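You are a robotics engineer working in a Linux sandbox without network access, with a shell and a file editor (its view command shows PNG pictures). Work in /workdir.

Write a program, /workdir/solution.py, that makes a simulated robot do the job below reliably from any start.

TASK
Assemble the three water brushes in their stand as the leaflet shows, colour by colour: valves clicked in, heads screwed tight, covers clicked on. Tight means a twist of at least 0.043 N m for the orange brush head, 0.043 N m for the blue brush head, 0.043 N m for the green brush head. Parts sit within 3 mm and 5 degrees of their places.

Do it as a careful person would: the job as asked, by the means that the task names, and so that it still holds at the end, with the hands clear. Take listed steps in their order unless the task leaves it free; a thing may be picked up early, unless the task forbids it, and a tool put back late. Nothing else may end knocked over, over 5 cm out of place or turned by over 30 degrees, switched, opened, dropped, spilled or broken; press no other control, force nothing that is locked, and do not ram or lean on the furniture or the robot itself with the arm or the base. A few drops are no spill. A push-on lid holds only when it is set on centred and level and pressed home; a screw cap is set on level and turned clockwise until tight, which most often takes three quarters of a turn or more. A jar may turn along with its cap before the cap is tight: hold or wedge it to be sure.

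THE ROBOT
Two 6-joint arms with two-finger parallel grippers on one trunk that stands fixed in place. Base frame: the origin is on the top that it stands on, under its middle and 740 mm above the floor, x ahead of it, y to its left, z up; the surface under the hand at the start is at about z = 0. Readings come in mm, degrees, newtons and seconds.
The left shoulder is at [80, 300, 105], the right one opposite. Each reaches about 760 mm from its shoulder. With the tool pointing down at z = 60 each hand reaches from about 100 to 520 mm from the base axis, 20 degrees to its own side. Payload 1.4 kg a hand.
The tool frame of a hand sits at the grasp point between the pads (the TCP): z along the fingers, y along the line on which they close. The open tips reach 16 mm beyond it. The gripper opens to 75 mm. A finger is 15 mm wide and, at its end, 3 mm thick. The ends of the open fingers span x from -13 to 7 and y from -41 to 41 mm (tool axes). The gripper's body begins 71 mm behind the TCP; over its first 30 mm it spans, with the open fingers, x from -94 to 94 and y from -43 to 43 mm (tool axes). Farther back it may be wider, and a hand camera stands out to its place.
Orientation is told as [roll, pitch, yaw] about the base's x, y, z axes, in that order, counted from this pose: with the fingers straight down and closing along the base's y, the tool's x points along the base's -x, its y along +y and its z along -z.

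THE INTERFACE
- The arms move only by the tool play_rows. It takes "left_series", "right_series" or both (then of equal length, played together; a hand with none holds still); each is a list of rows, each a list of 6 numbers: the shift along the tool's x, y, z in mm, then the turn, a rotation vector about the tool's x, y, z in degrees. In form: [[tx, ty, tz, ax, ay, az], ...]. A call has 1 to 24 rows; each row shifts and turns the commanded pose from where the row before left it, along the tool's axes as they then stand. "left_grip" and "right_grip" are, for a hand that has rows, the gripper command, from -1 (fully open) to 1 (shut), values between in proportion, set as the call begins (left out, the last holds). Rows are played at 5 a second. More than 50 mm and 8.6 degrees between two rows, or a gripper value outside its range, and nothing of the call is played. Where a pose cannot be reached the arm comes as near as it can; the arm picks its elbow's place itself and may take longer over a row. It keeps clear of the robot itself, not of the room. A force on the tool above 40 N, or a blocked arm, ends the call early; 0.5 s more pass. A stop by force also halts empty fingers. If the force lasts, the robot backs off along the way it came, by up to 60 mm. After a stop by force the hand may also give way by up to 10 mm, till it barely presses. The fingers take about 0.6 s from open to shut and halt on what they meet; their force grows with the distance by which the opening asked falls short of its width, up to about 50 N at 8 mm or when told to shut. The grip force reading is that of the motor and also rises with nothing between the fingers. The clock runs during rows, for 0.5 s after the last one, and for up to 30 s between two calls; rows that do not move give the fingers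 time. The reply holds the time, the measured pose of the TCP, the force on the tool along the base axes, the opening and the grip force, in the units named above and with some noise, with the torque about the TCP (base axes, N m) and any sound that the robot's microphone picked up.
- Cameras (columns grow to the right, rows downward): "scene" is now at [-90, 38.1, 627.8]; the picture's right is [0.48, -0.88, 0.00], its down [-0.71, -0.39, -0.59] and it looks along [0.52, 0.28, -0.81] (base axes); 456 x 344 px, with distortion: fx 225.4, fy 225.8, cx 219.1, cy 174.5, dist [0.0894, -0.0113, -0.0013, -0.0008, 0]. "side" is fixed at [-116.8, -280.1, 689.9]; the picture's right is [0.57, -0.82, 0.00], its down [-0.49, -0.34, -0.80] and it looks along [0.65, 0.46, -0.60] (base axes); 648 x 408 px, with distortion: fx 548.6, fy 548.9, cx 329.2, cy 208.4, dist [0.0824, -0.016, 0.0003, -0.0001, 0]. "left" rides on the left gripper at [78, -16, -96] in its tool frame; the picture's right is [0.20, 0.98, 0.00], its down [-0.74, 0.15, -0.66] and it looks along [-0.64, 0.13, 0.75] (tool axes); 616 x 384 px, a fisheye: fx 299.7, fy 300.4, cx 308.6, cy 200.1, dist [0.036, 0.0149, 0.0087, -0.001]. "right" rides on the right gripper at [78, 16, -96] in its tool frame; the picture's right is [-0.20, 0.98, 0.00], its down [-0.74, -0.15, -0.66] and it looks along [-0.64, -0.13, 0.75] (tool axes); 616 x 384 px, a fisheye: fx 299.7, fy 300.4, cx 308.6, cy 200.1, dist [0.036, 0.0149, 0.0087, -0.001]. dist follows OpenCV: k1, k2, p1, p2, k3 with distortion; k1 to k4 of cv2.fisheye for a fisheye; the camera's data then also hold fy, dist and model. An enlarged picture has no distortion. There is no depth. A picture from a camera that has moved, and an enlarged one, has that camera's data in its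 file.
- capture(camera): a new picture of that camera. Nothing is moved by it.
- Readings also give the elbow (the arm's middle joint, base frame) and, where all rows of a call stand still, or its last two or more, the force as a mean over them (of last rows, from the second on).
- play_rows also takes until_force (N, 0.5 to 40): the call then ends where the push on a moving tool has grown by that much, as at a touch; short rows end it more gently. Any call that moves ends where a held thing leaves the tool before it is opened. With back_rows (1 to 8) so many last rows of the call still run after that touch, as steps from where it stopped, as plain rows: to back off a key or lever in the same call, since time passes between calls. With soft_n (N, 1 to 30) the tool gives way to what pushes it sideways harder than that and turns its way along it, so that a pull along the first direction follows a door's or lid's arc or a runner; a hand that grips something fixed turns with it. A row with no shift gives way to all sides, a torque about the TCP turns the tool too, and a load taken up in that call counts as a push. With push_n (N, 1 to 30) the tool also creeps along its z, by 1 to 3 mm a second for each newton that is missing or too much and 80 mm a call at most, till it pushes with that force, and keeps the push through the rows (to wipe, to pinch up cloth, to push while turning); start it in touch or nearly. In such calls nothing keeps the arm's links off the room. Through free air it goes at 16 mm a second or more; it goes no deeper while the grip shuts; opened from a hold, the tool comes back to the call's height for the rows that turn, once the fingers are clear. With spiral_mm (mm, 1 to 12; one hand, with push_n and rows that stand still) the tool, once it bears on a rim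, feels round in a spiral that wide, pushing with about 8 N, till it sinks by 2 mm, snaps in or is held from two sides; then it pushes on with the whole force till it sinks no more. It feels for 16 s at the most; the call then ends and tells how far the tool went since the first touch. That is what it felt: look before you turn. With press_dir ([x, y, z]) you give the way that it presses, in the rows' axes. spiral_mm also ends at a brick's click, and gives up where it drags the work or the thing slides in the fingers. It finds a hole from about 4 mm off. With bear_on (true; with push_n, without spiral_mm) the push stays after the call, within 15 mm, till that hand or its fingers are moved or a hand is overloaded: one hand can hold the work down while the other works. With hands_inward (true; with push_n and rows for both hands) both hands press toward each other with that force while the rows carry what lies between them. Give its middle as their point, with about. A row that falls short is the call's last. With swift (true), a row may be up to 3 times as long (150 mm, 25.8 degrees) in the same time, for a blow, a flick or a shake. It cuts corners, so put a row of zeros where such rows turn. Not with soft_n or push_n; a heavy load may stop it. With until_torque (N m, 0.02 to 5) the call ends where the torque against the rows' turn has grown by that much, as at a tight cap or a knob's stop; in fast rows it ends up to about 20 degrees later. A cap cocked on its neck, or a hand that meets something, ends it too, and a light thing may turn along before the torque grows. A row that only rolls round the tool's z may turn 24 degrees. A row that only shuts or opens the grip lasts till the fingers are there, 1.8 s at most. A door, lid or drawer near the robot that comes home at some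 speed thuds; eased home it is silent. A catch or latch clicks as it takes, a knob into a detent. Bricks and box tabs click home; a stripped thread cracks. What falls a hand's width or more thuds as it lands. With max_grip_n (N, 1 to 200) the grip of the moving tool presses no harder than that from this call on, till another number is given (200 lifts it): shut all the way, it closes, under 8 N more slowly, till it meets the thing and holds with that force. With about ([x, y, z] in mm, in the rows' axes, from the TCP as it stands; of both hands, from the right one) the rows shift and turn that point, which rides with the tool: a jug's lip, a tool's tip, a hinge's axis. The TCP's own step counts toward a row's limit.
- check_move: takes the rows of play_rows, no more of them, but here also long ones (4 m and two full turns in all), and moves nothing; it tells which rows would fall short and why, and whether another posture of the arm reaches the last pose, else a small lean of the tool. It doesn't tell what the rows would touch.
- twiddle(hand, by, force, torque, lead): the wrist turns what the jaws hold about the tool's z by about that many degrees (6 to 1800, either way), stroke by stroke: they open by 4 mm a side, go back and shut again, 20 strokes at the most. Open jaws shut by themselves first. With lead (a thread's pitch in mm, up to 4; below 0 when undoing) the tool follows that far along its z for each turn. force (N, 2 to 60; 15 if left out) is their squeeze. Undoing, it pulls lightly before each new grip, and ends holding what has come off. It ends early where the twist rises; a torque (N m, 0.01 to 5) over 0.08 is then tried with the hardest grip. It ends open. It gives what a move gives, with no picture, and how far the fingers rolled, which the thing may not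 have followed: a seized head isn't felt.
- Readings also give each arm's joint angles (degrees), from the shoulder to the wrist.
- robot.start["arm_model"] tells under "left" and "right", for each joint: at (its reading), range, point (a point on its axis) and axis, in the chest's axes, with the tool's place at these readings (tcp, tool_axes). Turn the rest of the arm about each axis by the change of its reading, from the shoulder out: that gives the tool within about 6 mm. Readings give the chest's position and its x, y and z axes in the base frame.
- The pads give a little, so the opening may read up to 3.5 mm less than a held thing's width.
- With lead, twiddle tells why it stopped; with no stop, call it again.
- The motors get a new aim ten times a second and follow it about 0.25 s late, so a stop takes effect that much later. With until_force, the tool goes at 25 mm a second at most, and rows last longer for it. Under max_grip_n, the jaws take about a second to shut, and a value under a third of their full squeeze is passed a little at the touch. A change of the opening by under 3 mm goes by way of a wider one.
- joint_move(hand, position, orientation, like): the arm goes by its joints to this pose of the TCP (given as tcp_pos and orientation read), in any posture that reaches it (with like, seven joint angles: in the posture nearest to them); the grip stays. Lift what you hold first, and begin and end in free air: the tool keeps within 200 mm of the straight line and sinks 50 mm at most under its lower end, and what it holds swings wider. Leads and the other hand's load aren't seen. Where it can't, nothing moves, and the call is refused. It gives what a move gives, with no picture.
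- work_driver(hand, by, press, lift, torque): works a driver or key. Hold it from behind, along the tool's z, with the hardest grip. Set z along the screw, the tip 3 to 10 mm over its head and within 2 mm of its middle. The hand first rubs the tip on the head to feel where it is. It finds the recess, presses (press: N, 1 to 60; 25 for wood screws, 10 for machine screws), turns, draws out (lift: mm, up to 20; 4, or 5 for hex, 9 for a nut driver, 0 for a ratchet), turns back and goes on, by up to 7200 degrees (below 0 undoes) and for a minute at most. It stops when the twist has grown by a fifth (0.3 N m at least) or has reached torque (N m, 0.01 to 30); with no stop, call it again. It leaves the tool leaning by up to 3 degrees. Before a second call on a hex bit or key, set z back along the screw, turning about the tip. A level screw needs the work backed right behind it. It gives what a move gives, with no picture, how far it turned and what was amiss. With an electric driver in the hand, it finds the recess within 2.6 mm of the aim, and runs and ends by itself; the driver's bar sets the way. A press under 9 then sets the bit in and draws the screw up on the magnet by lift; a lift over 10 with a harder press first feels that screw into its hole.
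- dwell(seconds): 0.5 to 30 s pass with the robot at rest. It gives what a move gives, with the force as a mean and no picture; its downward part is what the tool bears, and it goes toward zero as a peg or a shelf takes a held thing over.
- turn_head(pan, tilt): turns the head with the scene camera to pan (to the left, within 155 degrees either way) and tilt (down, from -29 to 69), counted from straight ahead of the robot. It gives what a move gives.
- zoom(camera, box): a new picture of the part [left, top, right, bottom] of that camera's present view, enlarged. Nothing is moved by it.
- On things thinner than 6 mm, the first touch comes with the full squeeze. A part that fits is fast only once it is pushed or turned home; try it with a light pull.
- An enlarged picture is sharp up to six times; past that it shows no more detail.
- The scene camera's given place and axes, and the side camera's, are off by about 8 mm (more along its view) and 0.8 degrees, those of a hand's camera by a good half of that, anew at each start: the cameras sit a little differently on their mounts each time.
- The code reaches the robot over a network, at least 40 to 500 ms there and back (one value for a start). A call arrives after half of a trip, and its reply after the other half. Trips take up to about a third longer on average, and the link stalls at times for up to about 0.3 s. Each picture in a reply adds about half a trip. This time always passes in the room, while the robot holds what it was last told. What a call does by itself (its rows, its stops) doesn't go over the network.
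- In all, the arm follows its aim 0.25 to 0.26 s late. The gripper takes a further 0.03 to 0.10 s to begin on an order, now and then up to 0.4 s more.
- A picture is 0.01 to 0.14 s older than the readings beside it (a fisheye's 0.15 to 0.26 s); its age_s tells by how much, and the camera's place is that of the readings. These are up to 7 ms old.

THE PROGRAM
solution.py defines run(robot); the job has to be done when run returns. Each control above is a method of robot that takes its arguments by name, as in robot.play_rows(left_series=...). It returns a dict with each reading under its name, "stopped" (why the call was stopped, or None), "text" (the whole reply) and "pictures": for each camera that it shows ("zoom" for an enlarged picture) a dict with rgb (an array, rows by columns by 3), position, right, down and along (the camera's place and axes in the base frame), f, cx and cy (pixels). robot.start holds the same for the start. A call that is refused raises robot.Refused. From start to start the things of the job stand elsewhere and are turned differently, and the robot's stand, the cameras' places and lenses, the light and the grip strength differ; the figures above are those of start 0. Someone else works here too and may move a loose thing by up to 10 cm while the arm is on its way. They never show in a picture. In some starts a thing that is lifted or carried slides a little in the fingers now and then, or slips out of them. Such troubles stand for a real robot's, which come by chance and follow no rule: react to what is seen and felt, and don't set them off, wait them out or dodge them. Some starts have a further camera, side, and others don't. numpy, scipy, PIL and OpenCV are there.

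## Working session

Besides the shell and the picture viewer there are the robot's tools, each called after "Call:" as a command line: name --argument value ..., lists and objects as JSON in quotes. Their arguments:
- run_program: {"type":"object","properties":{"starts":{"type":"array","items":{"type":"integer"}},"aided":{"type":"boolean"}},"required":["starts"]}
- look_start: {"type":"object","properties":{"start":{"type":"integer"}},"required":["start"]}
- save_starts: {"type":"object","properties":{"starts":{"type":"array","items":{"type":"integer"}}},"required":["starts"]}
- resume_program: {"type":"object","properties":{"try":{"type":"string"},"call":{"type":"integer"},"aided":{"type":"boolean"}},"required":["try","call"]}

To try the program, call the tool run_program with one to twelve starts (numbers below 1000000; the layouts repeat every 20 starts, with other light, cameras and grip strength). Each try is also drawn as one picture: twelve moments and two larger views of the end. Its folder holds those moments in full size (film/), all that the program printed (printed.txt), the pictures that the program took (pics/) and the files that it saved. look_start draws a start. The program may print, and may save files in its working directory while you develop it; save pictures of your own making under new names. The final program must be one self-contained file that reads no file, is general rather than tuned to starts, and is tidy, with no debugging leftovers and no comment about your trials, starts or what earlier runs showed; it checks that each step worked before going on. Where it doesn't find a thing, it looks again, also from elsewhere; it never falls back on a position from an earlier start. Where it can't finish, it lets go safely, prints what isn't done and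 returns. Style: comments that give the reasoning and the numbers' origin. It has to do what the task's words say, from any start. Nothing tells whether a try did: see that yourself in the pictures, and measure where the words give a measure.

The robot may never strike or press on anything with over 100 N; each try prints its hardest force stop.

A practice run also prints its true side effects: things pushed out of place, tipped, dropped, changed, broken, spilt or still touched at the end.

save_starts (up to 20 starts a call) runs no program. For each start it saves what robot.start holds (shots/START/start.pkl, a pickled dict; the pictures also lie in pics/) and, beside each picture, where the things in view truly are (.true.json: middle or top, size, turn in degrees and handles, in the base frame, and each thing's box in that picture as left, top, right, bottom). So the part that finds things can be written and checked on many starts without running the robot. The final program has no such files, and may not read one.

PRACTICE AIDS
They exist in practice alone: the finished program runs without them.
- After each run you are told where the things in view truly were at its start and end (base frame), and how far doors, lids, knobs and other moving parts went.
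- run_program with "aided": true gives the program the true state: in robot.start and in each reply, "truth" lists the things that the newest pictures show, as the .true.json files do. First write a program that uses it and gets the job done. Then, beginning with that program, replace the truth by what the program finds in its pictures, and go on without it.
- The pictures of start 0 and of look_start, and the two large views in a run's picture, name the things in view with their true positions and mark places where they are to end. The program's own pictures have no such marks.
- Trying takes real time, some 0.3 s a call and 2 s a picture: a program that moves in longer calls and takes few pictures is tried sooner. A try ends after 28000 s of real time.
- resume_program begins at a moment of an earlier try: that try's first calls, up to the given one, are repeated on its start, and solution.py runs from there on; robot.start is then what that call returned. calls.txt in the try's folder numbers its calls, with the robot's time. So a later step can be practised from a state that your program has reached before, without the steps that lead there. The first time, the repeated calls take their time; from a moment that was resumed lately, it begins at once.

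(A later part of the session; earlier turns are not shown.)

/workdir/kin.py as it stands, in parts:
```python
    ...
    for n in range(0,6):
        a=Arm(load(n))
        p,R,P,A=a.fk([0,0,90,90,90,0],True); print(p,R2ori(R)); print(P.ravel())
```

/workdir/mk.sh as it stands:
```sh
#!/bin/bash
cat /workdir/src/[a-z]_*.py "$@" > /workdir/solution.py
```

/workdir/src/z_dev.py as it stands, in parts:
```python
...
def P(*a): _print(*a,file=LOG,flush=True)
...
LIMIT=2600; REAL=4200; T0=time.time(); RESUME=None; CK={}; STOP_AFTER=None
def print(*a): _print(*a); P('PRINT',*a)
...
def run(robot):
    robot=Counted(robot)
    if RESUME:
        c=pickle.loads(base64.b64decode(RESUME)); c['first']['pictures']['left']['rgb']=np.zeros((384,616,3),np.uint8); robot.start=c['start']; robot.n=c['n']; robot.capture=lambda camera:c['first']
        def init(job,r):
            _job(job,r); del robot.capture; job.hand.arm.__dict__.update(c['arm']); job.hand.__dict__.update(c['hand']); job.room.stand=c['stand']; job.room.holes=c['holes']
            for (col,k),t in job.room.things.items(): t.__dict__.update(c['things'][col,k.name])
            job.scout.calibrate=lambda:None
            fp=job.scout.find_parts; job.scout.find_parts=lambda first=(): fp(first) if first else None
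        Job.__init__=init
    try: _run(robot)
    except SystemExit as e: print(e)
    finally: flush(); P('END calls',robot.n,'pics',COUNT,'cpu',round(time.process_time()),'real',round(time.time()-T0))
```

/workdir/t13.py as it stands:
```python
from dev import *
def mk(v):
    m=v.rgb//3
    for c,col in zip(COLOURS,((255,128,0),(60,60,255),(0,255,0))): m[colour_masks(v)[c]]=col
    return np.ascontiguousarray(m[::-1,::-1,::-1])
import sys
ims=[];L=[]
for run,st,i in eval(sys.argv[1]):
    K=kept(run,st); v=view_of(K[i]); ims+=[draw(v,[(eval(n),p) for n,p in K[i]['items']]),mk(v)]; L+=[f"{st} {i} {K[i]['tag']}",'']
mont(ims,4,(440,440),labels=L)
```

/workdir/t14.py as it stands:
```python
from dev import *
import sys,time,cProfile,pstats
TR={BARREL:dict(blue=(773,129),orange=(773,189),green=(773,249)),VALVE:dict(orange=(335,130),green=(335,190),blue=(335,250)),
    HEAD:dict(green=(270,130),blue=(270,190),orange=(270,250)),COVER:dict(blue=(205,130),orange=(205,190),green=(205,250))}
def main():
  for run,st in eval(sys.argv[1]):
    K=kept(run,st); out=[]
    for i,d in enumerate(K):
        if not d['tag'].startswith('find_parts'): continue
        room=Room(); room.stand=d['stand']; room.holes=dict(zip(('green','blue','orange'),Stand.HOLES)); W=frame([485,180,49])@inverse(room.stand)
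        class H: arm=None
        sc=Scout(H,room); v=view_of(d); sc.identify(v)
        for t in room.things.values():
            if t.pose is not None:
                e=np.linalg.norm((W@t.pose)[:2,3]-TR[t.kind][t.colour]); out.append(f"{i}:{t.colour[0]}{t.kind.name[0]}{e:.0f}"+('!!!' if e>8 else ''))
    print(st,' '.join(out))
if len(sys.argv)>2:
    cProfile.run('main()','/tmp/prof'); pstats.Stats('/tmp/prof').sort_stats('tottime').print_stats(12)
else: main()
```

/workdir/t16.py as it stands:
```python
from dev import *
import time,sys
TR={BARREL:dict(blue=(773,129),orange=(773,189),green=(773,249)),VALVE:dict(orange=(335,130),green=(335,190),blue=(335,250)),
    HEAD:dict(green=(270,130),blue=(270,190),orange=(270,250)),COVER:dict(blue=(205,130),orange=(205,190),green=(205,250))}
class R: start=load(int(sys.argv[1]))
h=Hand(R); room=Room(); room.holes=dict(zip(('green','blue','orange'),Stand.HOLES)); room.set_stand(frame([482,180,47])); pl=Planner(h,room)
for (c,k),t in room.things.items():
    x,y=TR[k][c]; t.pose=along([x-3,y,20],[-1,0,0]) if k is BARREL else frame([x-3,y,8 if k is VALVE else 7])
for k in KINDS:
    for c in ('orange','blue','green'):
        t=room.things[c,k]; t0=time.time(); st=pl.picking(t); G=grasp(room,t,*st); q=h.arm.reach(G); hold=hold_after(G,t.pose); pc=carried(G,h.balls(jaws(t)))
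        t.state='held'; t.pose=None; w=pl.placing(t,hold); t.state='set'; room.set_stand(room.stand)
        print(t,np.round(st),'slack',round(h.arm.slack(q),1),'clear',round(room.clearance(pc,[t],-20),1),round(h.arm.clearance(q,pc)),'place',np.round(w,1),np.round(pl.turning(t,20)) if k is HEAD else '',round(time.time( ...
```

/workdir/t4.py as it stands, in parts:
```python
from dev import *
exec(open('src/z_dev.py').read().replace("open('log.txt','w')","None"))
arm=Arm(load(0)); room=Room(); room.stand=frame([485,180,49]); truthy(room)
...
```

Call:
run_program --starts '[1,2,3,4,5,6,7,8,9,10]' --aided true

```text
start 1: the program crashed; ended at 1 s after 1 calls; force stops 0; side effects: none; picture: runs/045_start1/film.png
truly, at the start (base frame, mm): orange brush barrel middle [721.0, 189.0, 22.0], turned 90.0 degrees; blue brush barrel middle [721.0, 129.0, 22.0], turned 90.0 degrees; green brush barrel middle [721.0, 249.0, 22.0], turned 90.0 degrees; orange brush valve middle [335.0, 130.0, 22.0], turned 180.0 degrees; orange brush head middle [270.0, 250.0, 39.0], turned 180.0 degrees; orange bristle cover middle [205.0, 190.0, 33.0], turned 180.0 degrees; blue brush valve middle [335.0, 250.0, 22.0], turned 180.0 degrees; blue brush head middle [270.0, 190.0, 40.0], turned 180.0 degrees; blue bristle cover middle [205.0, 130.0, 33.0], turned 180.0 degrees; green brush valve middle [335.0, 190.0, 22.0], turned 180.0 degrees; green brush head middle [270.0, 130.0, 42.0], turned 180.0 degrees; green bristle cover middle [205.0, 250.0, 33.0], turned 180.0 degrees; water brush stand middle [485.0, 180.0, 29.0], turned 180.0 degrees; brush project board middle [485.0, 160.0, 12.0], turned 180.0 degrees; water brush leaflet middle [531.0, -145.0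, 133.0], turned -177.0 degrees
truly, at the end (base frame, mm): orange brush barrel middle [721.0, 189.0, 22.0], turned 90.0 degrees; blue brush barrel middle [721.0, 129.0, 22.0], turned 90.0 degrees; green brush barrel middle [721.0, 249.0, 22.0], turned 90.0 degrees; orange brush valve middle [335.0, 130.0, 22.0], turned 180.0 degrees; orange brush head middle [270.0, 250.0, 39.0], turned 180.0 degrees; orange bristle cover middle [205.0, 190.0, 33.0], turned 180.0 degrees; blue brush valve middle [335.0, 250.0, 22.0], turned 180.0 degrees; blue brush head middle [270.0, 190.0, 40.0], turned 180.0 degrees; blue bristle cover middle [205.0, 130.0, 33.0], turned 180.0 degrees; green brush valve middle [335.0, 190.0, 22.0], turned 180.0 degrees; green brush head middle [270.0, 130.0, 42.0], turned 180.0 degrees; green bristle cover middle [205.0, 250.0, 33.0], turned 180.0 degrees; water brush stand middle [485.0, 180.0, 29.0], turned 180.0 degrees; brush project board middle [485.0, 160.0, 12.0], turned 180.0 degrees; water brush leaflet middle [531.0, -145.0, 133.0], turned -177.0 degrees
Traceback (most recent call last):
  File "solution.py", line 1645, in run
    try: _run(robot)
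         ~~~~^^^^^^^
  File "solution.py", line 1549, in run
    job = Job(robot)
  File "solution.py", line 1242, in __init__
    self.robot, self.room, self.hand, self.hold = robot, Room(), Hand(robot), None
                                                                 ~~~~^^^^^^^
  File "solution.py", line 638, in __init__
    self.first = robot.capture(camera="left")
                 ~~~~~~~~~~~~~^^^^^^^^^^^^^^^
  File "solution.py", line 1594, in f
    if r['time_s']>LIMIT or time.time()-T0>REAL: raise SystemExit('dev time limit')
       ~^^^^^^^^^^
KeyError: 'time_s'

start 2: the program crashed; ended at 0 s after 1 calls; force stops 0; side effects: none; picture: runs/045_start2/film.png
truly, at the start (base frame, mm): orange brush barrel middle [721.0, 189.0, 22.0], turned 90.0 degrees; blue brush barrel middle [721.0, 129.0, 22.0], turned 90.0 degrees; green brush barrel middle [721.0, 249.0, 22.0], turned 90.0 degrees; orange brush valve middle [335.0, 130.0, 22.0], turned 180.0 degrees; orange brush head middle [270.0, 250.0, 39.0], turned 180.0 degrees; orange bristle cover middle [205.0, 190.0, 33.0], turned 180.0 degrees; blue brush valve middle [335.0, 250.0, 22.0], turned 180.0 degrees; blue brush head middle [270.0, 190.0, 40.0], turned 180.0 degrees; blue bristle cover middle [205.0, 130.0, 33.0], turned 180.0 degrees; green brush valve middle [335.0, 190.0, 22.0], turned 180.0 degrees; green brush head middle [270.0, 130.0, 42.0], turned 180.0 degrees; green bristle cover middle [205.0, 250.0, 33.0], turned 180.0 degrees; water brush stand middle [485.0, 180.0, 29.0], turned 180.0 degrees; water brush leaflet middle [465.0, -142.0, 133.0], turned -177.0 degrees; brush project board middle [485.0, 160.0, 12.0], turned 180.0 degrees
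truly, at the end (base frame, mm): orange brush barrel middle [721.0, 189.0, 22.0], turned 90.0 degrees; blue brush barrel middle [721.0, 129.0, 22.0], turned 90.0 degrees; green brush barrel middle [721.0, 249.0, 22.0], turned 90.0 degrees; orange brush valve middle [335.0, 130.0, 22.0], turned 180.0 degrees; orange brush head middle [270.0, 250.0, 39.0], turned 180.0 degrees; orange bristle cover middle [205.0, 190.0, 33.0], turned 180.0 degrees; blue brush valve middle [335.0, 250.0, 22.0], turned 180.0 degrees; blue brush head middle [270.0, 190.0, 40.0], turned 180.0 degrees; blue bristle cover middle [205.0, 130.0, 33.0], turned 180.0 degrees; green brush valve middle [335.0, 190.0, 22.0], turned 180.0 degrees; green brush head middle [270.0, 130.0, 42.0], turned 180.0 degrees; green bristle cover middle [205.0, 250.0, 33.0], turned 180.0 degrees; water brush stand middle [485.0, 180.0, 29.0], turned 180.0 degrees; water brush leaflet middle [465.0, -142.0, 133.0], turned -177.0 degrees; brush project board middle [485.0, 160.0, 12.0], turned 180.0 degrees
Traceback (most recent call last):
  File "solution.py", line 1645, in run
    try: _run(robot)
         ~~~~^^^^^^^
  File "solution.py", line 1549, in run
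    job = Job(robot)
  File "solution.py", line 1242, in __init__
    self.robot, self.room, self.hand, self.hold = robot, Room(), Hand(robot), None
                                                                 ~~~~^^^^^^^
  File "solution.py", line 638, in __init__
    self.first = robot.capture(camera="left")
                 ~~~~~~~~~~~~~^^^^^^^^^^^^^^^
  File "solution.py", line 1594, in f
    if r['time_s']>LIMIT or time.time()-T0>REAL: raise SystemExit('dev time limit')
       ~^^^^^^^^^^
KeyError: 'time_s'

start 3: the program crashed; ended at 0 s after 1 calls; force stops 0; side effects: none; picture: runs/045_start3/film.png
truly, at the start (base frame, mm): orange brush barrel middle [721.0, 189.0, 22.0], turned 90.0 degrees; blue brush barrel middle [721.0, 129.0, 22.0], turned 90.0 degrees; green brush barrel middle [721.0, 249.0, 22.0], turned 90.0 degrees; orange brush valve middle [335.0, 130.0, 22.0], turned 180.0 degrees; orange brush head middle [270.0, 250.0, 39.0], turned 180.0 degrees; orange bristle cover middle [205.0, 190.0, 33.0], turned 180.0 degrees; blue brush valve middle [335.0, 250.0, 22.0], turned 180.0 degrees; blue brush head middle [270.0, 190.0, 40.0], turned 180.0 degrees; blue bristle cover middle [205.0, 130.0, 33.0], turned 180.0 degrees; green brush valve middle [335.0, 190.0, 22.0], turned 180.0 degrees; green brush head middle [270.0, 130.0, 42.0], turned 180.0 degrees; green bristle cover middle [205.0, 250.0, 33.0], turned 180.0 degrees; water brush stand middle [485.0, 180.0, 29.0], turned 180.0 degrees; water brush leaflet middle [380.0, -130.0, 133.0], turned -175.0 degrees; brush project board middle [485.0, 160.0, 12.0], turned 180.0 degrees
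truly, at the end (base frame, mm): orange brush barrel middle [721.0, 189.0, 22.0], turned 90.0 degrees; blue brush barrel middle [721.0, 129.0, 22.0], turned 90.0 degrees; green brush barrel middle [721.0, 249.0, 22.0], turned 90.0 degrees; orange brush valve middle [335.0, 130.0, 22.0], turned 180.0 degrees; orange brush head middle [270.0, 250.0, 39.0], turned 180.0 degrees; orange bristle cover middle [205.0, 190.0, 33.0], turned 180.0 degrees; blue brush valve middle [335.0, 250.0, 22.0], turned 180.0 degrees; blue brush head middle [270.0, 190.0, 40.0], turned 180.0 degrees; blue bristle cover middle [205.0, 130.0, 33.0], turned 180.0 degrees; green brush valve middle [335.0, 190.0, 22.0], turned 180.0 degrees; green brush head middle [270.0, 130.0, 42.0], turned 180.0 degrees; green bristle cover middle [205.0, 250.0, 33.0], turned 180.0 degrees; water brush stand middle [485.0, 180.0, 29.0], turned 180.0 degrees; water brush leaflet middle [380.0, -130.0, 133.0], turned -175.0 degrees; brush project board middle [485.0, 160.0, 12.0], turned 180.0 degrees
Traceback (most recent call last):
  File "solution.py", line 1645, in run
    try: _run(robot)
         ~~~~^^^^^^^
  File "solution.py", line 1549, in run
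    job = Job(robot)
  File "solution.py", line 1242, in __init__
    self.robot, self.room, self.hand, self.hold = robot, Room(), Hand(robot), None
                                                                 ~~~~^^^^^^^
  File "solution.py", line 638, in __init__
    self.first = robot.capture(camera="left")
                 ~~~~~~~~~~~~~^^^^^^^^^^^^^^^
  File "solution.py", line 1594, in f
    if r['time_s']>LIMIT or time.time()-T0>REAL: raise SystemExit('dev time limit')
       ~^^^^^^^^^^
KeyError: 'time_s'

start 4: the program crashed; ended at 0 s after 1 calls; force stops 0; side effects: none; picture: runs/045_start4/film.png
truly, at the start (base frame, mm): orange brush barrel middle [721.0, 189.0, 22.0], turned 90.0 degrees; blue brush barrel middle [721.0, 129.0, 22.0], turned 90.0 degrees; green brush barrel middle [721.0, 249.0, 22.0], turned 90.0 degrees; orange brush valve middle [335.0, 130.0, 22.0], turned 180.0 degrees; orange brush head middle [270.0, 250.0, 39.0], turned 180.0 degrees; orange bristle cover middle [205.0, 190.0, 33.0], turned 180.0 degrees; blue brush valve middle [335.0, 250.0, 22.0], turned 180.0 degrees; blue brush head middle [270.0, 190.0, 40.0], turned 180.0 degrees; blue bristle cover middle [205.0, 130.0, 33.0], turned 180.0 degrees; green brush valve middle [335.0, 190.0, 22.0], turned 180.0 degrees; green brush head middle [270.0, 130.0, 42.0], turned 180.0 degrees; green bristle cover middle [205.0, 250.0, 33.0], turned 180.0 degrees; water brush stand middle [485.0, 180.0, 29.0], turned 180.0 degrees; water brush leaflet middle [390.0, -130.0, 133.0], turned 178.0 degrees; brush project board middle [485.0, 160.0, 12.0], turned 180.0 degrees
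truly, at the end (base frame, mm): orange brush barrel middle [721.0, 189.0, 22.0], turned 90.0 degrees; blue brush barrel middle [721.0, 129.0, 22.0], turned 90.0 degrees; green brush barrel middle [721.0, 249.0, 22.0], turned 90.0 degrees; orange brush valve middle [335.0, 130.0, 22.0], turned 180.0 degrees; orange brush head middle [270.0, 250.0, 39.0], turned 180.0 degrees; orange bristle cover middle [205.0, 190.0, 33.0], turned 180.0 degrees; blue brush valve middle [335.0, 250.0, 22.0], turned 180.0 degrees; blue brush head middle [270.0, 190.0, 40.0], turned 180.0 degrees; blue bristle cover middle [205.0, 130.0, 33.0], turned 180.0 degrees; green brush valve middle [335.0, 190.0, 22.0], turned 180.0 degrees; green brush head middle [270.0, 130.0, 42.0], turned 180.0 degrees; green bristle cover middle [205.0, 250.0, 33.0], turned 180.0 degrees; water brush stand middle [485.0, 180.0, 29.0], turned 180.0 degrees; water brush leaflet middle [390.0, -130.0, 133.0], turned 178.0 degrees; brush project board middle [485.0, 160.0, 12.0], turned 180.0 degrees
Traceback (most recent call last):
  File "solution.py", line 1645, in run
    try: _run(robot)
         ~~~~^^^^^^^
  File "solution.py", line 1549, in run
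    job = Job(robot)
  File "solution.py", line 1242, in __init__
    self.robot, self.room, self.hand, self.hold = robot, Room(), Hand(robot), None
                                                                 ~~~~^^^^^^^
  File "solution.py", line 638, in __init__
    self.first = robot.capture(camera="left")
                 ~~~~~~~~~~~~~^^^^^^^^^^^^^^^
  File "solution.py", line 1594, in f
    if r['time_s']>LIMIT or time.time()-T0>REAL: raise SystemExit('dev time limit')
       ~^^^^^^^^^^
KeyError: 'time_s'

start 5: the program crashed; ended at 0 s after 1 calls; force stops 0; side effects: none; picture: runs/045_start5/film.png
truly, at the start (base frame, mm): orange brush barrel middle [721.0, 189.0, 22.0], turned 90.0 degrees; blue brush barrel middle [721.0, 129.0, 22.0], turned 90.0 degrees; green brush barrel middle [721.0, 249.0, 22.0], turned 90.0 degrees; orange brush valve middle [335.0, 130.0, 22.0], turned 180.0 degrees; orange brush head middle [270.0, 250.0, 39.0], turned 180.0 degrees; orange bristle cover middle [205.0, 190.0, 33.0], turned 180.0 degrees; blue brush valve middle [335.0, 250.0, 22.0], turned 180.0 degrees; blue brush head middle [270.0, 190.0, 40.0], turned 180.0 degrees; blue bristle cover middle [205.0, 130.0, 33.0], turned 180.0 degrees; green brush valve middle [335.0, 190.0, 22.0], turned 180.0 degrees; green brush head middle [270.0, 130.0, 42.0], turned 180.0 degrees; green bristle cover middle [205.0, 250.0, 33.0], turned 180.0 degrees; water brush stand middle [485.0, 180.0, 29.0], turned 180.0 degrees; brush project board middle [485.0, 160.0, 12.0], turned 180.0 degrees; water brush leaflet middle [540.0, -156.0, 133.0], turned 169.0 degrees
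truly, at the end (base frame, mm): orange brush barrel middle [721.0, 189.0, 22.0], turned 90.0 degrees; blue brush barrel middle [721.0, 129.0, 22.0], turned 90.0 degrees; green brush barrel middle [721.0, 249.0, 22.0], turned 90.0 degrees; orange brush valve middle [335.0, 130.0, 22.0], turned 180.0 degrees; orange brush head middle [270.0, 250.0, 39.0], turned 180.0 degrees; orange bristle cover middle [205.0, 190.0, 33.0], turned 180.0 degrees; blue brush valve middle [335.0, 250.0, 22.0], turned 180.0 degrees; blue brush head middle [270.0, 190.0, 40.0], turned 180.0 degrees; blue bristle cover middle [205.0, 130.0, 33.0], turned 180.0 degrees; green brush valve middle [335.0, 190.0, 22.0], turned 180.0 degrees; green brush head middle [270.0, 130.0, 42.0], turned 180.0 degrees; green bristle cover middle [205.0, 250.0, 33.0], turned 180.0 degrees; water brush stand middle [485.0, 180.0, 29.0], turned 180.0 degrees; brush project board middle [485.0, 160.0, 12.0], turned 180.0 degrees; water brush leaflet middle [540.0, -156.0, 133.0], turned 169.0 degrees
Traceback (most recent call last):
  File "solution.py", line 1645, in run
    try: _run(robot)
         ~~~~^^^^^^^
  File "solution.py", line 1549, in run
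    job = Job(robot)
  File "solution.py", line 1242, in __init__
    self.robot, self.room, self.hand, self.hold = robot, Room(), Hand(robot), None
                                                                 ~~~~^^^^^^^
  File "solution.py", line 638, in __init__
    self.first = robot.capture(camera="left")
                 ~~~~~~~~~~~~~^^^^^^^^^^^^^^^
  File "solution.py", line 1594, in f
    if r['time_s']>LIMIT or time.time()-T0>REAL: raise SystemExit('dev time limit')
       ~^^^^^^^^^^
KeyError: 'time_s'

start 6: the program crashed; ended at 0 s after 1 calls; force stops 0; side effects: none; picture: runs/045_start6/film.png
truly, at the start (base frame, mm): orange brush barrel middle [721.0, 189.0, 22.0], turned 90.0 degrees; blue brush barrel middle [721.0, 129.0, 22.0], turned 90.0 degrees; green brush barrel middle [721.0, 249.0, 22.0], turned 90.0 degrees; orange brush valve middle [335.0, 130.0, 22.0], turned 180.0 degrees; orange brush head middle [270.0, 250.0, 39.0], turned 180.0 degrees; orange bristle cover middle [205.0, 190.0, 33.0], turned 180.0 degrees; blue brush valve middle [335.0, 250.0, 22.0], turned 180.0 degrees; blue brush head middle [270.0, 190.0, 40.0], turned 180.0 degrees; blue bristle cover middle [205.0, 130.0, 33.0], turned 180.0 degrees; green brush valve middle [335.0, 190.0, 22.0], turned 180.0 degrees; green brush head middle [270.0, 130.0, 42.0], turned 180.0 degrees; green bristle cover middle [205.0, 250.0, 33.0], turned 180.0 degrees; water brush stand middle [485.0, 180.0, 29.0], turned 180.0 degrees; brush project board middle [485.0, 160.0, 12.0], turned 180.0 degrees; water brush leaflet middle [575.0, -146.0, 133.0], turned 178.0 degrees
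truly, at the end (base frame, mm): orange brush barrel middle [721.0, 189.0, 22.0], turned 90.0 degrees; blue brush barrel middle [721.0, 129.0, 22.0], turned 90.0 degrees; green brush barrel middle [721.0, 249.0, 22.0], turned 90.0 degrees; orange brush valve middle [335.0, 130.0, 22.0], turned 180.0 degrees; orange brush head middle [270.0, 250.0, 39.0], turned 180.0 degrees; orange bristle cover middle [205.0, 190.0, 33.0], turned 180.0 degrees; blue brush valve middle [335.0, 250.0, 22.0], turned 180.0 degrees; blue brush head middle [270.0, 190.0, 40.0], turned 180.0 degrees; blue bristle cover middle [205.0, 130.0, 33.0], turned 180.0 degrees; green brush valve middle [335.0, 190.0, 22.0], turned 180.0 degrees; green brush head middle [270.0, 130.0, 42.0], turned 180.0 degrees; green bristle cover middle [205.0, 250.0, 33.0], turned 180.0 degrees; water brush stand middle [485.0, 180.0, 29.0], turned 180.0 degrees; brush project board middle [485.0, 160.0, 12.0], turned 180.0 degrees; water brush leaflet middle [575.0, -146.0, 133.0], turned 178.0 degrees
Traceback (most recent call last):
  File "solution.py", line 1645, in run
    try: _run(robot)
         ~~~~^^^^^^^
  File "solution.py", line 1549, in run
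    job = Job(robot)
  File "solution.py", line 1242, in __init__
    self.robot, self.room, self.hand, self.hold = robot, Room(), Hand(robot), None
                                                                 ~~~~^^^^^^^
  File "solution.py", line 638, in __init__
    self.first = robot.capture(camera="left")
                 ~~~~~~~~~~~~~^^^^^^^^^^^^^^^
  File "solution.py", line 1594, in f
    if r['time_s']>LIMIT or time.time()-T0>REAL: raise SystemExit('dev time limit')
       ~^^^^^^^^^^
KeyError: 'time_s'

start 7: the program crashed; ended at 1 s after 1 calls; force stops 0; side effects: none; picture: runs/045_start7/film.png
truly, at the start (base frame, mm): orange brush barrel middle [721.0, 189.0, 22.0], turned 90.0 degrees; blue brush barrel middle [721.0, 129.0, 22.0], turned 90.0 degrees; green brush barrel middle [721.0, 249.0, 22.0], turned 90.0 degrees; orange brush valve middle [335.0, 130.0, 22.0], turned 180.0 degrees; orange brush head middle [270.0, 250.0, 39.0], turned 180.0 degrees; orange bristle cover middle [205.0, 190.0, 33.0], turned 180.0 degrees; blue brush valve middle [335.0, 250.0, 22.0], turned 180.0 degrees; blue brush head middle [270.0, 190.0, 40.0], turned 180.0 degrees; blue bristle cover middle [205.0, 130.0, 33.0], turned 180.0 degrees; green brush valve middle [335.0, 190.0, 22.0], turned 180.0 degrees; green brush head middle [270.0, 130.0, 42.0], turned 180.0 degrees; green bristle cover middle [205.0, 250.0, 33.0], turned 180.0 degrees; water brush stand middle [485.0, 180.0, 29.0], turned 180.0 degrees; water brush leaflet middle [417.0, -135.0, 133.0], turned -178.0 degrees; brush project board middle [485.0, 160.0, 12.0], turned 180.0 degrees
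truly, at the end (base frame, mm): orange brush barrel middle [721.0, 189.0, 22.0], turned 90.0 degrees; blue brush barrel middle [721.0, 129.0, 22.0], turned 90.0 degrees; green brush barrel middle [721.0, 249.0, 22.0], turned 90.0 degrees; orange brush valve middle [335.0, 130.0, 22.0], turned 180.0 degrees; orange brush head middle [270.0, 250.0, 39.0], turned 180.0 degrees; orange bristle cover middle [205.0, 190.0, 33.0], turned 180.0 degrees; blue brush valve middle [335.0, 250.0, 22.0], turned 180.0 degrees; blue brush head middle [270.0, 190.0, 40.0], turned 180.0 degrees; blue bristle cover middle [205.0, 130.0, 33.0], turned 180.0 degrees; green brush valve middle [335.0, 190.0, 22.0], turned 180.0 degrees; green brush head middle [270.0, 130.0, 42.0], turned 180.0 degrees; green bristle cover middle [205.0, 250.0, 33.0], turned 180.0 degrees; water brush stand middle [485.0, 180.0, 29.0], turned 180.0 degrees; water brush leaflet middle [417.0, -135.0, 133.0], turned -178.0 degrees; brush project board middle [485.0, 160.0, 12.0], turned 180.0 degrees
Traceback (most recent call last):
  File "solution.py", line 1645, in run
    try: _run(robot)
         ~~~~^^^^^^^
  File "solution.py", line 1549, in run
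    job = Job(robot)
  File "solution.py", line 1242, in __init__
    self.robot, self.room, self.hand, self.hold = robot, Room(), Hand(robot), None
                                                                 ~~~~^^^^^^^
  File "solution.py", line 638, in __init__
    self.first = robot.capture(camera="left")
                 ~~~~~~~~~~~~~^^^^^^^^^^^^^^^
  File "solution.py", line 1594, in f
    if r['time_s']>LIMIT or time.time()-T0>REAL: raise SystemExit('dev time limit')
       ~^^^^^^^^^^
KeyError: 'time_s'

start 8: the program crashed; ended at 0 s after 1 calls; force stops 0; side effects: none; picture: runs/045_start8/film.png
truly, at the start (base frame, mm): orange brush barrel middle [721.0, 189.0, 22.0], turned 90.0 degrees; blue brush barrel middle [721.0, 129.0, 22.0], turned 90.0 degrees; green brush barrel middle [721.0, 249.0, 22.0], turned 90.0 degrees; orange brush valve middle [335.0, 130.0, 22.0], turned 180.0 degrees; orange brush head middle [270.0, 250.0, 39.0], turned 180.0 degrees; orange bristle cover middle [205.0, 190.0, 33.0], turned 180.0 degrees; blue brush valve middle [335.0, 250.0, 22.0], turned 180.0 degrees; blue brush head middle [270.0, 190.0, 40.0], turned 180.0 degrees; blue bristle cover middle [205.0, 130.0, 33.0], turned 180.0 degrees; green brush valve middle [335.0, 190.0, 22.0], turned 180.0 degrees; green brush head middle [270.0, 130.0, 42.0], turned 180.0 degrees; green bristle cover middle [205.0, 250.0, 33.0], turned 180.0 degrees; water brush stand middle [485.0, 180.0, 29.0], turned 180.0 degrees; water brush leaflet middle [492.0, -156.0, 133.0], turned 177.0 degrees; brush project board middle [485.0, 160.0, 12.0], turned 180.0 degrees
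truly, at the end (base frame, mm): orange brush barrel middle [721.0, 189.0, 22.0], turned 90.0 degrees; blue brush barrel middle [721.0, 129.0, 22.0], turned 90.0 degrees; green brush barrel middle [721.0, 249.0, 22.0], turned 90.0 degrees; orange brush valve middle [335.0, 130.0, 22.0], turned 180.0 degrees; orange brush head middle [270.0, 250.0, 39.0], turned 180.0 degrees; orange bristle cover middle [205.0, 190.0, 33.0], turned 180.0 degrees; blue brush valve middle [335.0, 250.0, 22.0], turned 180.0 degrees; blue brush head middle [270.0, 190.0, 40.0], turned 180.0 degrees; blue bristle cover middle [205.0, 130.0, 33.0], turned 180.0 degrees; green brush valve middle [335.0, 190.0, 22.0], turned 180.0 degrees; green brush head middle [270.0, 130.0, 42.0], turned 180.0 degrees; green bristle cover middle [205.0, 250.0, 33.0], turned 180.0 degrees; water brush stand middle [485.0, 180.0, 29.0], turned 180.0 degrees; water brush leaflet middle [492.0, -156.0, 133.0], turned 177.0 degrees; brush project board middle [485.0, 160.0, 12.0], turned 180.0 degrees
Traceback (most recent call last):
  File "solution.py", line 1645, in run
    try: _run(robot)
         ~~~~^^^^^^^
  File "solution.py", line 1549, in run
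    job = Job(robot)
  File "solution.py", line 1242, in __init__
    self.robot, self.room, self.hand, self.hold = robot, Room(), Hand(robot), None
                                                                 ~~~~^^^^^^^
  File "solution.py", line 638, in __init__
    self.first = robot.capture(camera="left")
                 ~~~~~~~~~~~~~^^^^^^^^^^^^^^^
  File "solution.py", line 1594, in f
    if r['time_s']>LIMIT or time.time()-T0>REAL: raise SystemExit('dev time limit')
       ~^^^^^^^^^^
KeyError: 'time_s'

start 9: the program crashed; ended at 0 s after 1 calls; force stops 0; side effects: none; picture: runs/045_start9/film.png
truly, at the start (base frame, mm): orange brush barrel middle [721.0, 189.0, 22.0], turned 90.0 degrees; blue brush barrel middle [721.0, 129.0, 22.0], turned 90.0 degrees; green brush barrel middle [721.0, 249.0, 22.0], turned 90.0 degrees; orange brush valve middle [335.0, 130.0, 22.0], turned 180.0 degrees; orange brush head middle [270.0, 250.0, 39.0], turned 180.0 degrees; orange bristle cover middle [205.0, 190.0, 33.0], turned 180.0 degrees; blue brush valve middle [335.0, 250.0, 22.0], turned 180.0 degrees; blue brush head middle [270.0, 190.0, 40.0], turned 180.0 degrees; blue bristle cover middle [205.0, 130.0, 33.0], turned 180.0 degrees; green brush valve middle [335.0, 190.0, 22.0], turned 180.0 degrees; green brush head middle [270.0, 130.0, 42.0], turned 180.0 degrees; green bristle cover middle [205.0, 250.0, 33.0], turned 180.0 degrees; water brush stand middle [485.0, 180.0, 29.0], turned 180.0 degrees; water brush leaflet middle [520.0, -157.0, 133.0], turned -176.0 degrees; brush project board middle [485.0, 160.0, 12.0], turned 180.0 degrees
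truly, at the end (base frame, mm): orange brush barrel middle [721.0, 189.0, 22.0], turned 90.0 degrees; blue brush barrel middle [721.0, 129.0, 22.0], turned 90.0 degrees; green brush barrel middle [721.0, 249.0, 22.0], turned 90.0 degrees; orange brush valve middle [335.0, 130.0, 22.0], turned 180.0 degrees; orange brush head middle [270.0, 250.0, 39.0], turned 180.0 degrees; orange bristle cover middle [205.0, 190.0, 33.0], turned 180.0 degrees; blue brush valve middle [335.0, 250.0, 22.0], turned 180.0 degrees; blue brush head middle [270.0, 190.0, 40.0], turned 180.0 degrees; blue bristle cover middle [205.0, 130.0, 33.0], turned 180.0 degrees; green brush valve middle [335.0, 190.0, 22.0], turned 180.0 degrees; green brush head middle [270.0, 130.0, 42.0], turned 180.0 degrees; green bristle cover middle [205.0, 250.0, 33.0], turned 180.0 degrees; water brush stand middle [485.0, 180.0, 29.0], turned 180.0 degrees; water brush leaflet middle [520.0, -157.0, 133.0], turned -176.0 degrees; brush project board middle [485.0, 160.0, 12.0], turned 180.0 degrees
Traceback (most recent call last):
  File "solution.py", line 1645, in run
    try: _run(robot)
         ~~~~^^^^^^^
  File "solution.py", line 1549, in run
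    job = Job(robot)
  File "solution.py", line 1242, in __init__
    self.robot, self.room, self.hand, self.hold = robot, Room(), Hand(robot), None
                                                                 ~~~~^^^^^^^
  File "solution.py", line 638, in __init__
    self.first = robot.capture(camera="left")
                 ~~~~~~~~~~~~~^^^^^^^^^^^^^^^
  File "solution.py", line 1594, in f
    if r['time_s']>LIMIT or time.time()-T0>REAL: raise SystemExit('dev time limit')
       ~^^^^^^^^^^
KeyError: 'time_s'

start 10: the program crashed; ended at 0 s after 1 calls; force stops 0; side effects: none; picture: runs/045_start10/film.png
truly, at the start (base frame, mm): orange brush barrel middle [721.0, 189.0, 22.0], turned 90.0 degrees; blue brush barrel middle [721.0, 129.0, 22.0], turned 90.0 degrees; green brush barrel middle [721.0, 249.0, 22.0], turned 90.0 degrees; orange brush valve middle [335.0, 130.0, 22.0], turned 180.0 degrees; orange brush head middle [270.0, 250.0, 39.0], turned 180.0 degrees; orange bristle cover middle [205.0, 190.0, 33.0], turned 180.0 degrees; blue brush valve middle [335.0, 250.0, 22.0], turned 180.0 degrees; blue brush head middle [270.0, 190.0, 40.0], turned 180.0 degrees; blue bristle cover middle [205.0, 130.0, 33.0], turned 180.0 degrees; green brush valve middle [335.0, 190.0, 22.0], turned 180.0 degrees; green brush head middle [270.0, 130.0, 42.0], turned 180.0 degrees; green bristle cover middle [205.0, 250.0, 33.0], turned 180.0 degrees; water brush stand middle [485.0, 180.0, 29.0], turned 180.0 degrees; water brush leaflet middle [434.0, -121.0, 133.0], turned 178.0 degrees; brush project board middle [485.0, 160.0, 12.0], turned 180.0 degrees
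truly, at the end (base frame, mm): orange brush barrel middle [721.0, 189.0, 22.0], turned 90.0 degrees; blue brush barrel middle [721.0, 129.0, 22.0], turned 90.0 degrees; green brush barrel middle [721.0, 249.0, 22.0], turned 90.0 degrees; orange brush valve middle [335.0, 130.0, 22.0], turned 180.0 degrees; orange brush head middle [270.0, 250.0, 39.0], turned 180.0 degrees; orange bristle cover middle [205.0, 190.0, 33.0], turned 180.0 degrees; blue brush valve middle [335.0, 250.0, 22.0], turned 180.0 degrees; blue brush head middle [270.0, 190.0, 40.0], turned 180.0 degrees; blue bristle cover middle [205.0, 130.0, 33.0], turned 180.0 degrees; green brush valve middle [335.0, 190.0, 22.0], turned 180.0 degrees; green brush head middle [270.0, 130.0, 42.0], turned 180.0 degrees; green bristle cover middle [205.0, 250.0, 33.0], turned 180.0 degrees; water brush stand middle [485.0, 180.0, 29.0], turned 180.0 degrees; water brush leaflet middle [434.0, -121.0, 133.0], turned 178.0 degrees; brush project board middle [485.0, 160.0, 12.0], turned 180.0 degrees
Traceback (most recent call last):
  File "solution.py", line 1645, in run
    try: _run(robot)
         ~~~~^^^^^^^
  File "solution.py", line 1549, in run
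    job = Job(robot)
  File "solution.py", line 1242, in __init__
    self.robot, self.room, self.hand, self.hold = robot, Room(), Hand(robot), None
                                                                 ~~~~^^^^^^^
  File "solution.py", line 638, in __init__
    self.first = robot.capture(camera="left")
                 ~~~~~~~~~~~~~^^^^^^^^^^^^^^^
  File "solution.py", line 1594, in f
    if r['time_s']>LIMIT or time.time()-T0>REAL: raise SystemExit('dev time limit')
       ~^^^^^^^^^^
KeyError: 'time_s'
```

```bash
cd /workdir && python - <<'E'
s=open('src/f_hand.py').read()
s=s.replace('''        self.first = robot.capture(camera="left")
''','''        self.first = dict(robot.dwell(seconds=0.5), pictures=robot.capture(camera="left")["pictures"])
''')
open('src/f_hand.py','w').write(s)
s=open('src/z_dev.py').read()
s=s.replace("r['time_s']>LIMIT","r.get('time_s',0)>LIMIT").replace("robot.capture=lambda camera:c['first']","robot.capture=robot.dwell=lambda **k:c['first']").replace("del robot.capture;","del robot.capture,robot.dwell;")
s=s.replace("    except SystemExit as e: print(e)\n","    except SystemExit as e: print(e)\n    except Exception as e:\n        import traceback; P(traceback.format_exc()); print('CRASH',repr(e))\n")
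open('src/z_dev.py','w').write(s)
E
sed -i 's/Arm(load(n))/Arm(load(n),load(n))/' kin.py; sed -i 's/Arm(\([a-z_]*\))/Arm(\1,\1)/' t16.py; grep -n "Arm(\|Hand(" t16.py t13.py t14.py
echo "LIMIT=260" > lim.py; ./mk.sh x13.py lim.py
```

```text
t16.py:6:h=Hand(R); room=Room(); room.holes=dict(zip(('green','blue','orange'),Stand.HOLES)); room.set_stand(frame([482,180,47])); pl=Planner(h,room)
```

Call:
run_program --starts '[1]' --aided true

```text
start 1: the program ran to its end; ended at 263 s after 92 calls; force stops 0; side effects: brushes barrel blue is still touched; picture: runs/046_start1/film.png
truly, at the start (base frame, mm): orange brush barrel middle [721.0, 189.0, 22.0], turned 90.0 degrees; blue brush barrel middle [721.0, 129.0, 22.0], turned 90.0 degrees; green brush barrel middle [721.0, 249.0, 22.0], turned 90.0 degrees; orange brush valve middle [335.0, 130.0, 22.0], turned 180.0 degrees; orange brush head middle [270.0, 250.0, 39.0], turned 180.0 degrees; orange bristle cover middle [205.0, 190.0, 33.0], turned 180.0 degrees; blue brush valve middle [335.0, 250.0, 22.0], turned 180.0 degrees; blue brush head middle [270.0, 190.0, 40.0], turned 180.0 degrees; blue bristle cover middle [205.0, 130.0, 33.0], turned 180.0 degrees; green brush valve middle [335.0, 190.0, 22.0], turned 180.0 degrees; green brush head middle [270.0, 130.0, 42.0], turned 180.0 degrees; green bristle cover middle [205.0, 250.0, 33.0], turned 180.0 degrees; water brush stand middle [485.0, 180.0, 29.0], turned 180.0 degrees; brush project board middle [485.0, 160.0, 12.0], turned 180.0 degrees; water brush leaflet middle [531.0, -145.0, 133.0], turned -177.0 degrees
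truly, at the end (base frame, mm): orange brush barrel middle [721.0, 189.0, 22.0], turned 90.0 degrees; blue brush barrel middle [486.0, 180.0, 100.0], turned -83.0 degrees; green brush barrel middle [721.0, 249.0, 22.0], turned 90.0 degrees; orange brush valve middle [335.0, 130.0, 22.0], turned 180.0 degrees; orange brush head middle [270.0, 250.0, 39.0], turned 180.0 degrees; orange bristle cover middle [205.0, 190.0, 33.0], turned 180.0 degrees; blue brush valve middle [335.0, 250.0, 22.0], turned 180.0 degrees; blue brush head middle [270.0, 190.0, 40.0], turned 180.0 degrees; blue bristle cover middle [205.0, 130.0, 33.0], turned 180.0 degrees; green brush valve middle [335.0, 190.0, 22.0], turned 180.0 degrees; green brush head middle [270.0, 130.0, 42.0], turned 180.0 degrees; green bristle cover middle [205.0, 250.0, 33.0], turned 180.0 degrees; water brush stand middle [485.0, 180.0, 29.0], turned 180.0 degrees; brush project board middle [485.0, 160.0, 12.0], turned 180.0 degrees; water brush leaflet middle [531.0, -145.0, 133.0], turned -177.0 degrees
dev time limit
```

```bash
cd /workdir; grep "TRIAL\|PRINT\|CHECK\|END\|LOST\|Error" runs/046_start1/log.txt | cut -c1-220
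```

```text
LOST []
CHECKPOINT blue_barrel 46 t 133.2 cpu 16 real 97
TRIAL barrel circle 0 hops 3 miss [0.9 0.5 2.6] [-0.7 -0.7 -1. ] [-1.1  0.6 -4.6] t 32
TRIAL barrel cone 0 hops 2 miss [0.1 1.  3.4] [ 0.2 -0.2 -0.3] [-0.9 -0.1 -4.4] t 22
TRIAL barrel line 0 hops 1 miss [-0.1  0.8  3. ] [ 0.1 -1.  -1.5] [-0.7  0.2 -3.7] t 13
PRINT dev time limit
END calls 92 pics [32] cpu 20 real 246
```

```bash
cd /workdir; ls runs | tail -3; ./mk.sh x13.py; tail -3 solution.py; free -m | head -2
```

```text
045_start8
045_start9
046_start1
        t=job.room.things[COLOURS[SEED%3],kind]; job.mount(t)
        if t.state!='fast': return
Job.work=work
               total        used        free      shared  buff/cache   available
Mem:            3984         266        3799          13          86        3718
```

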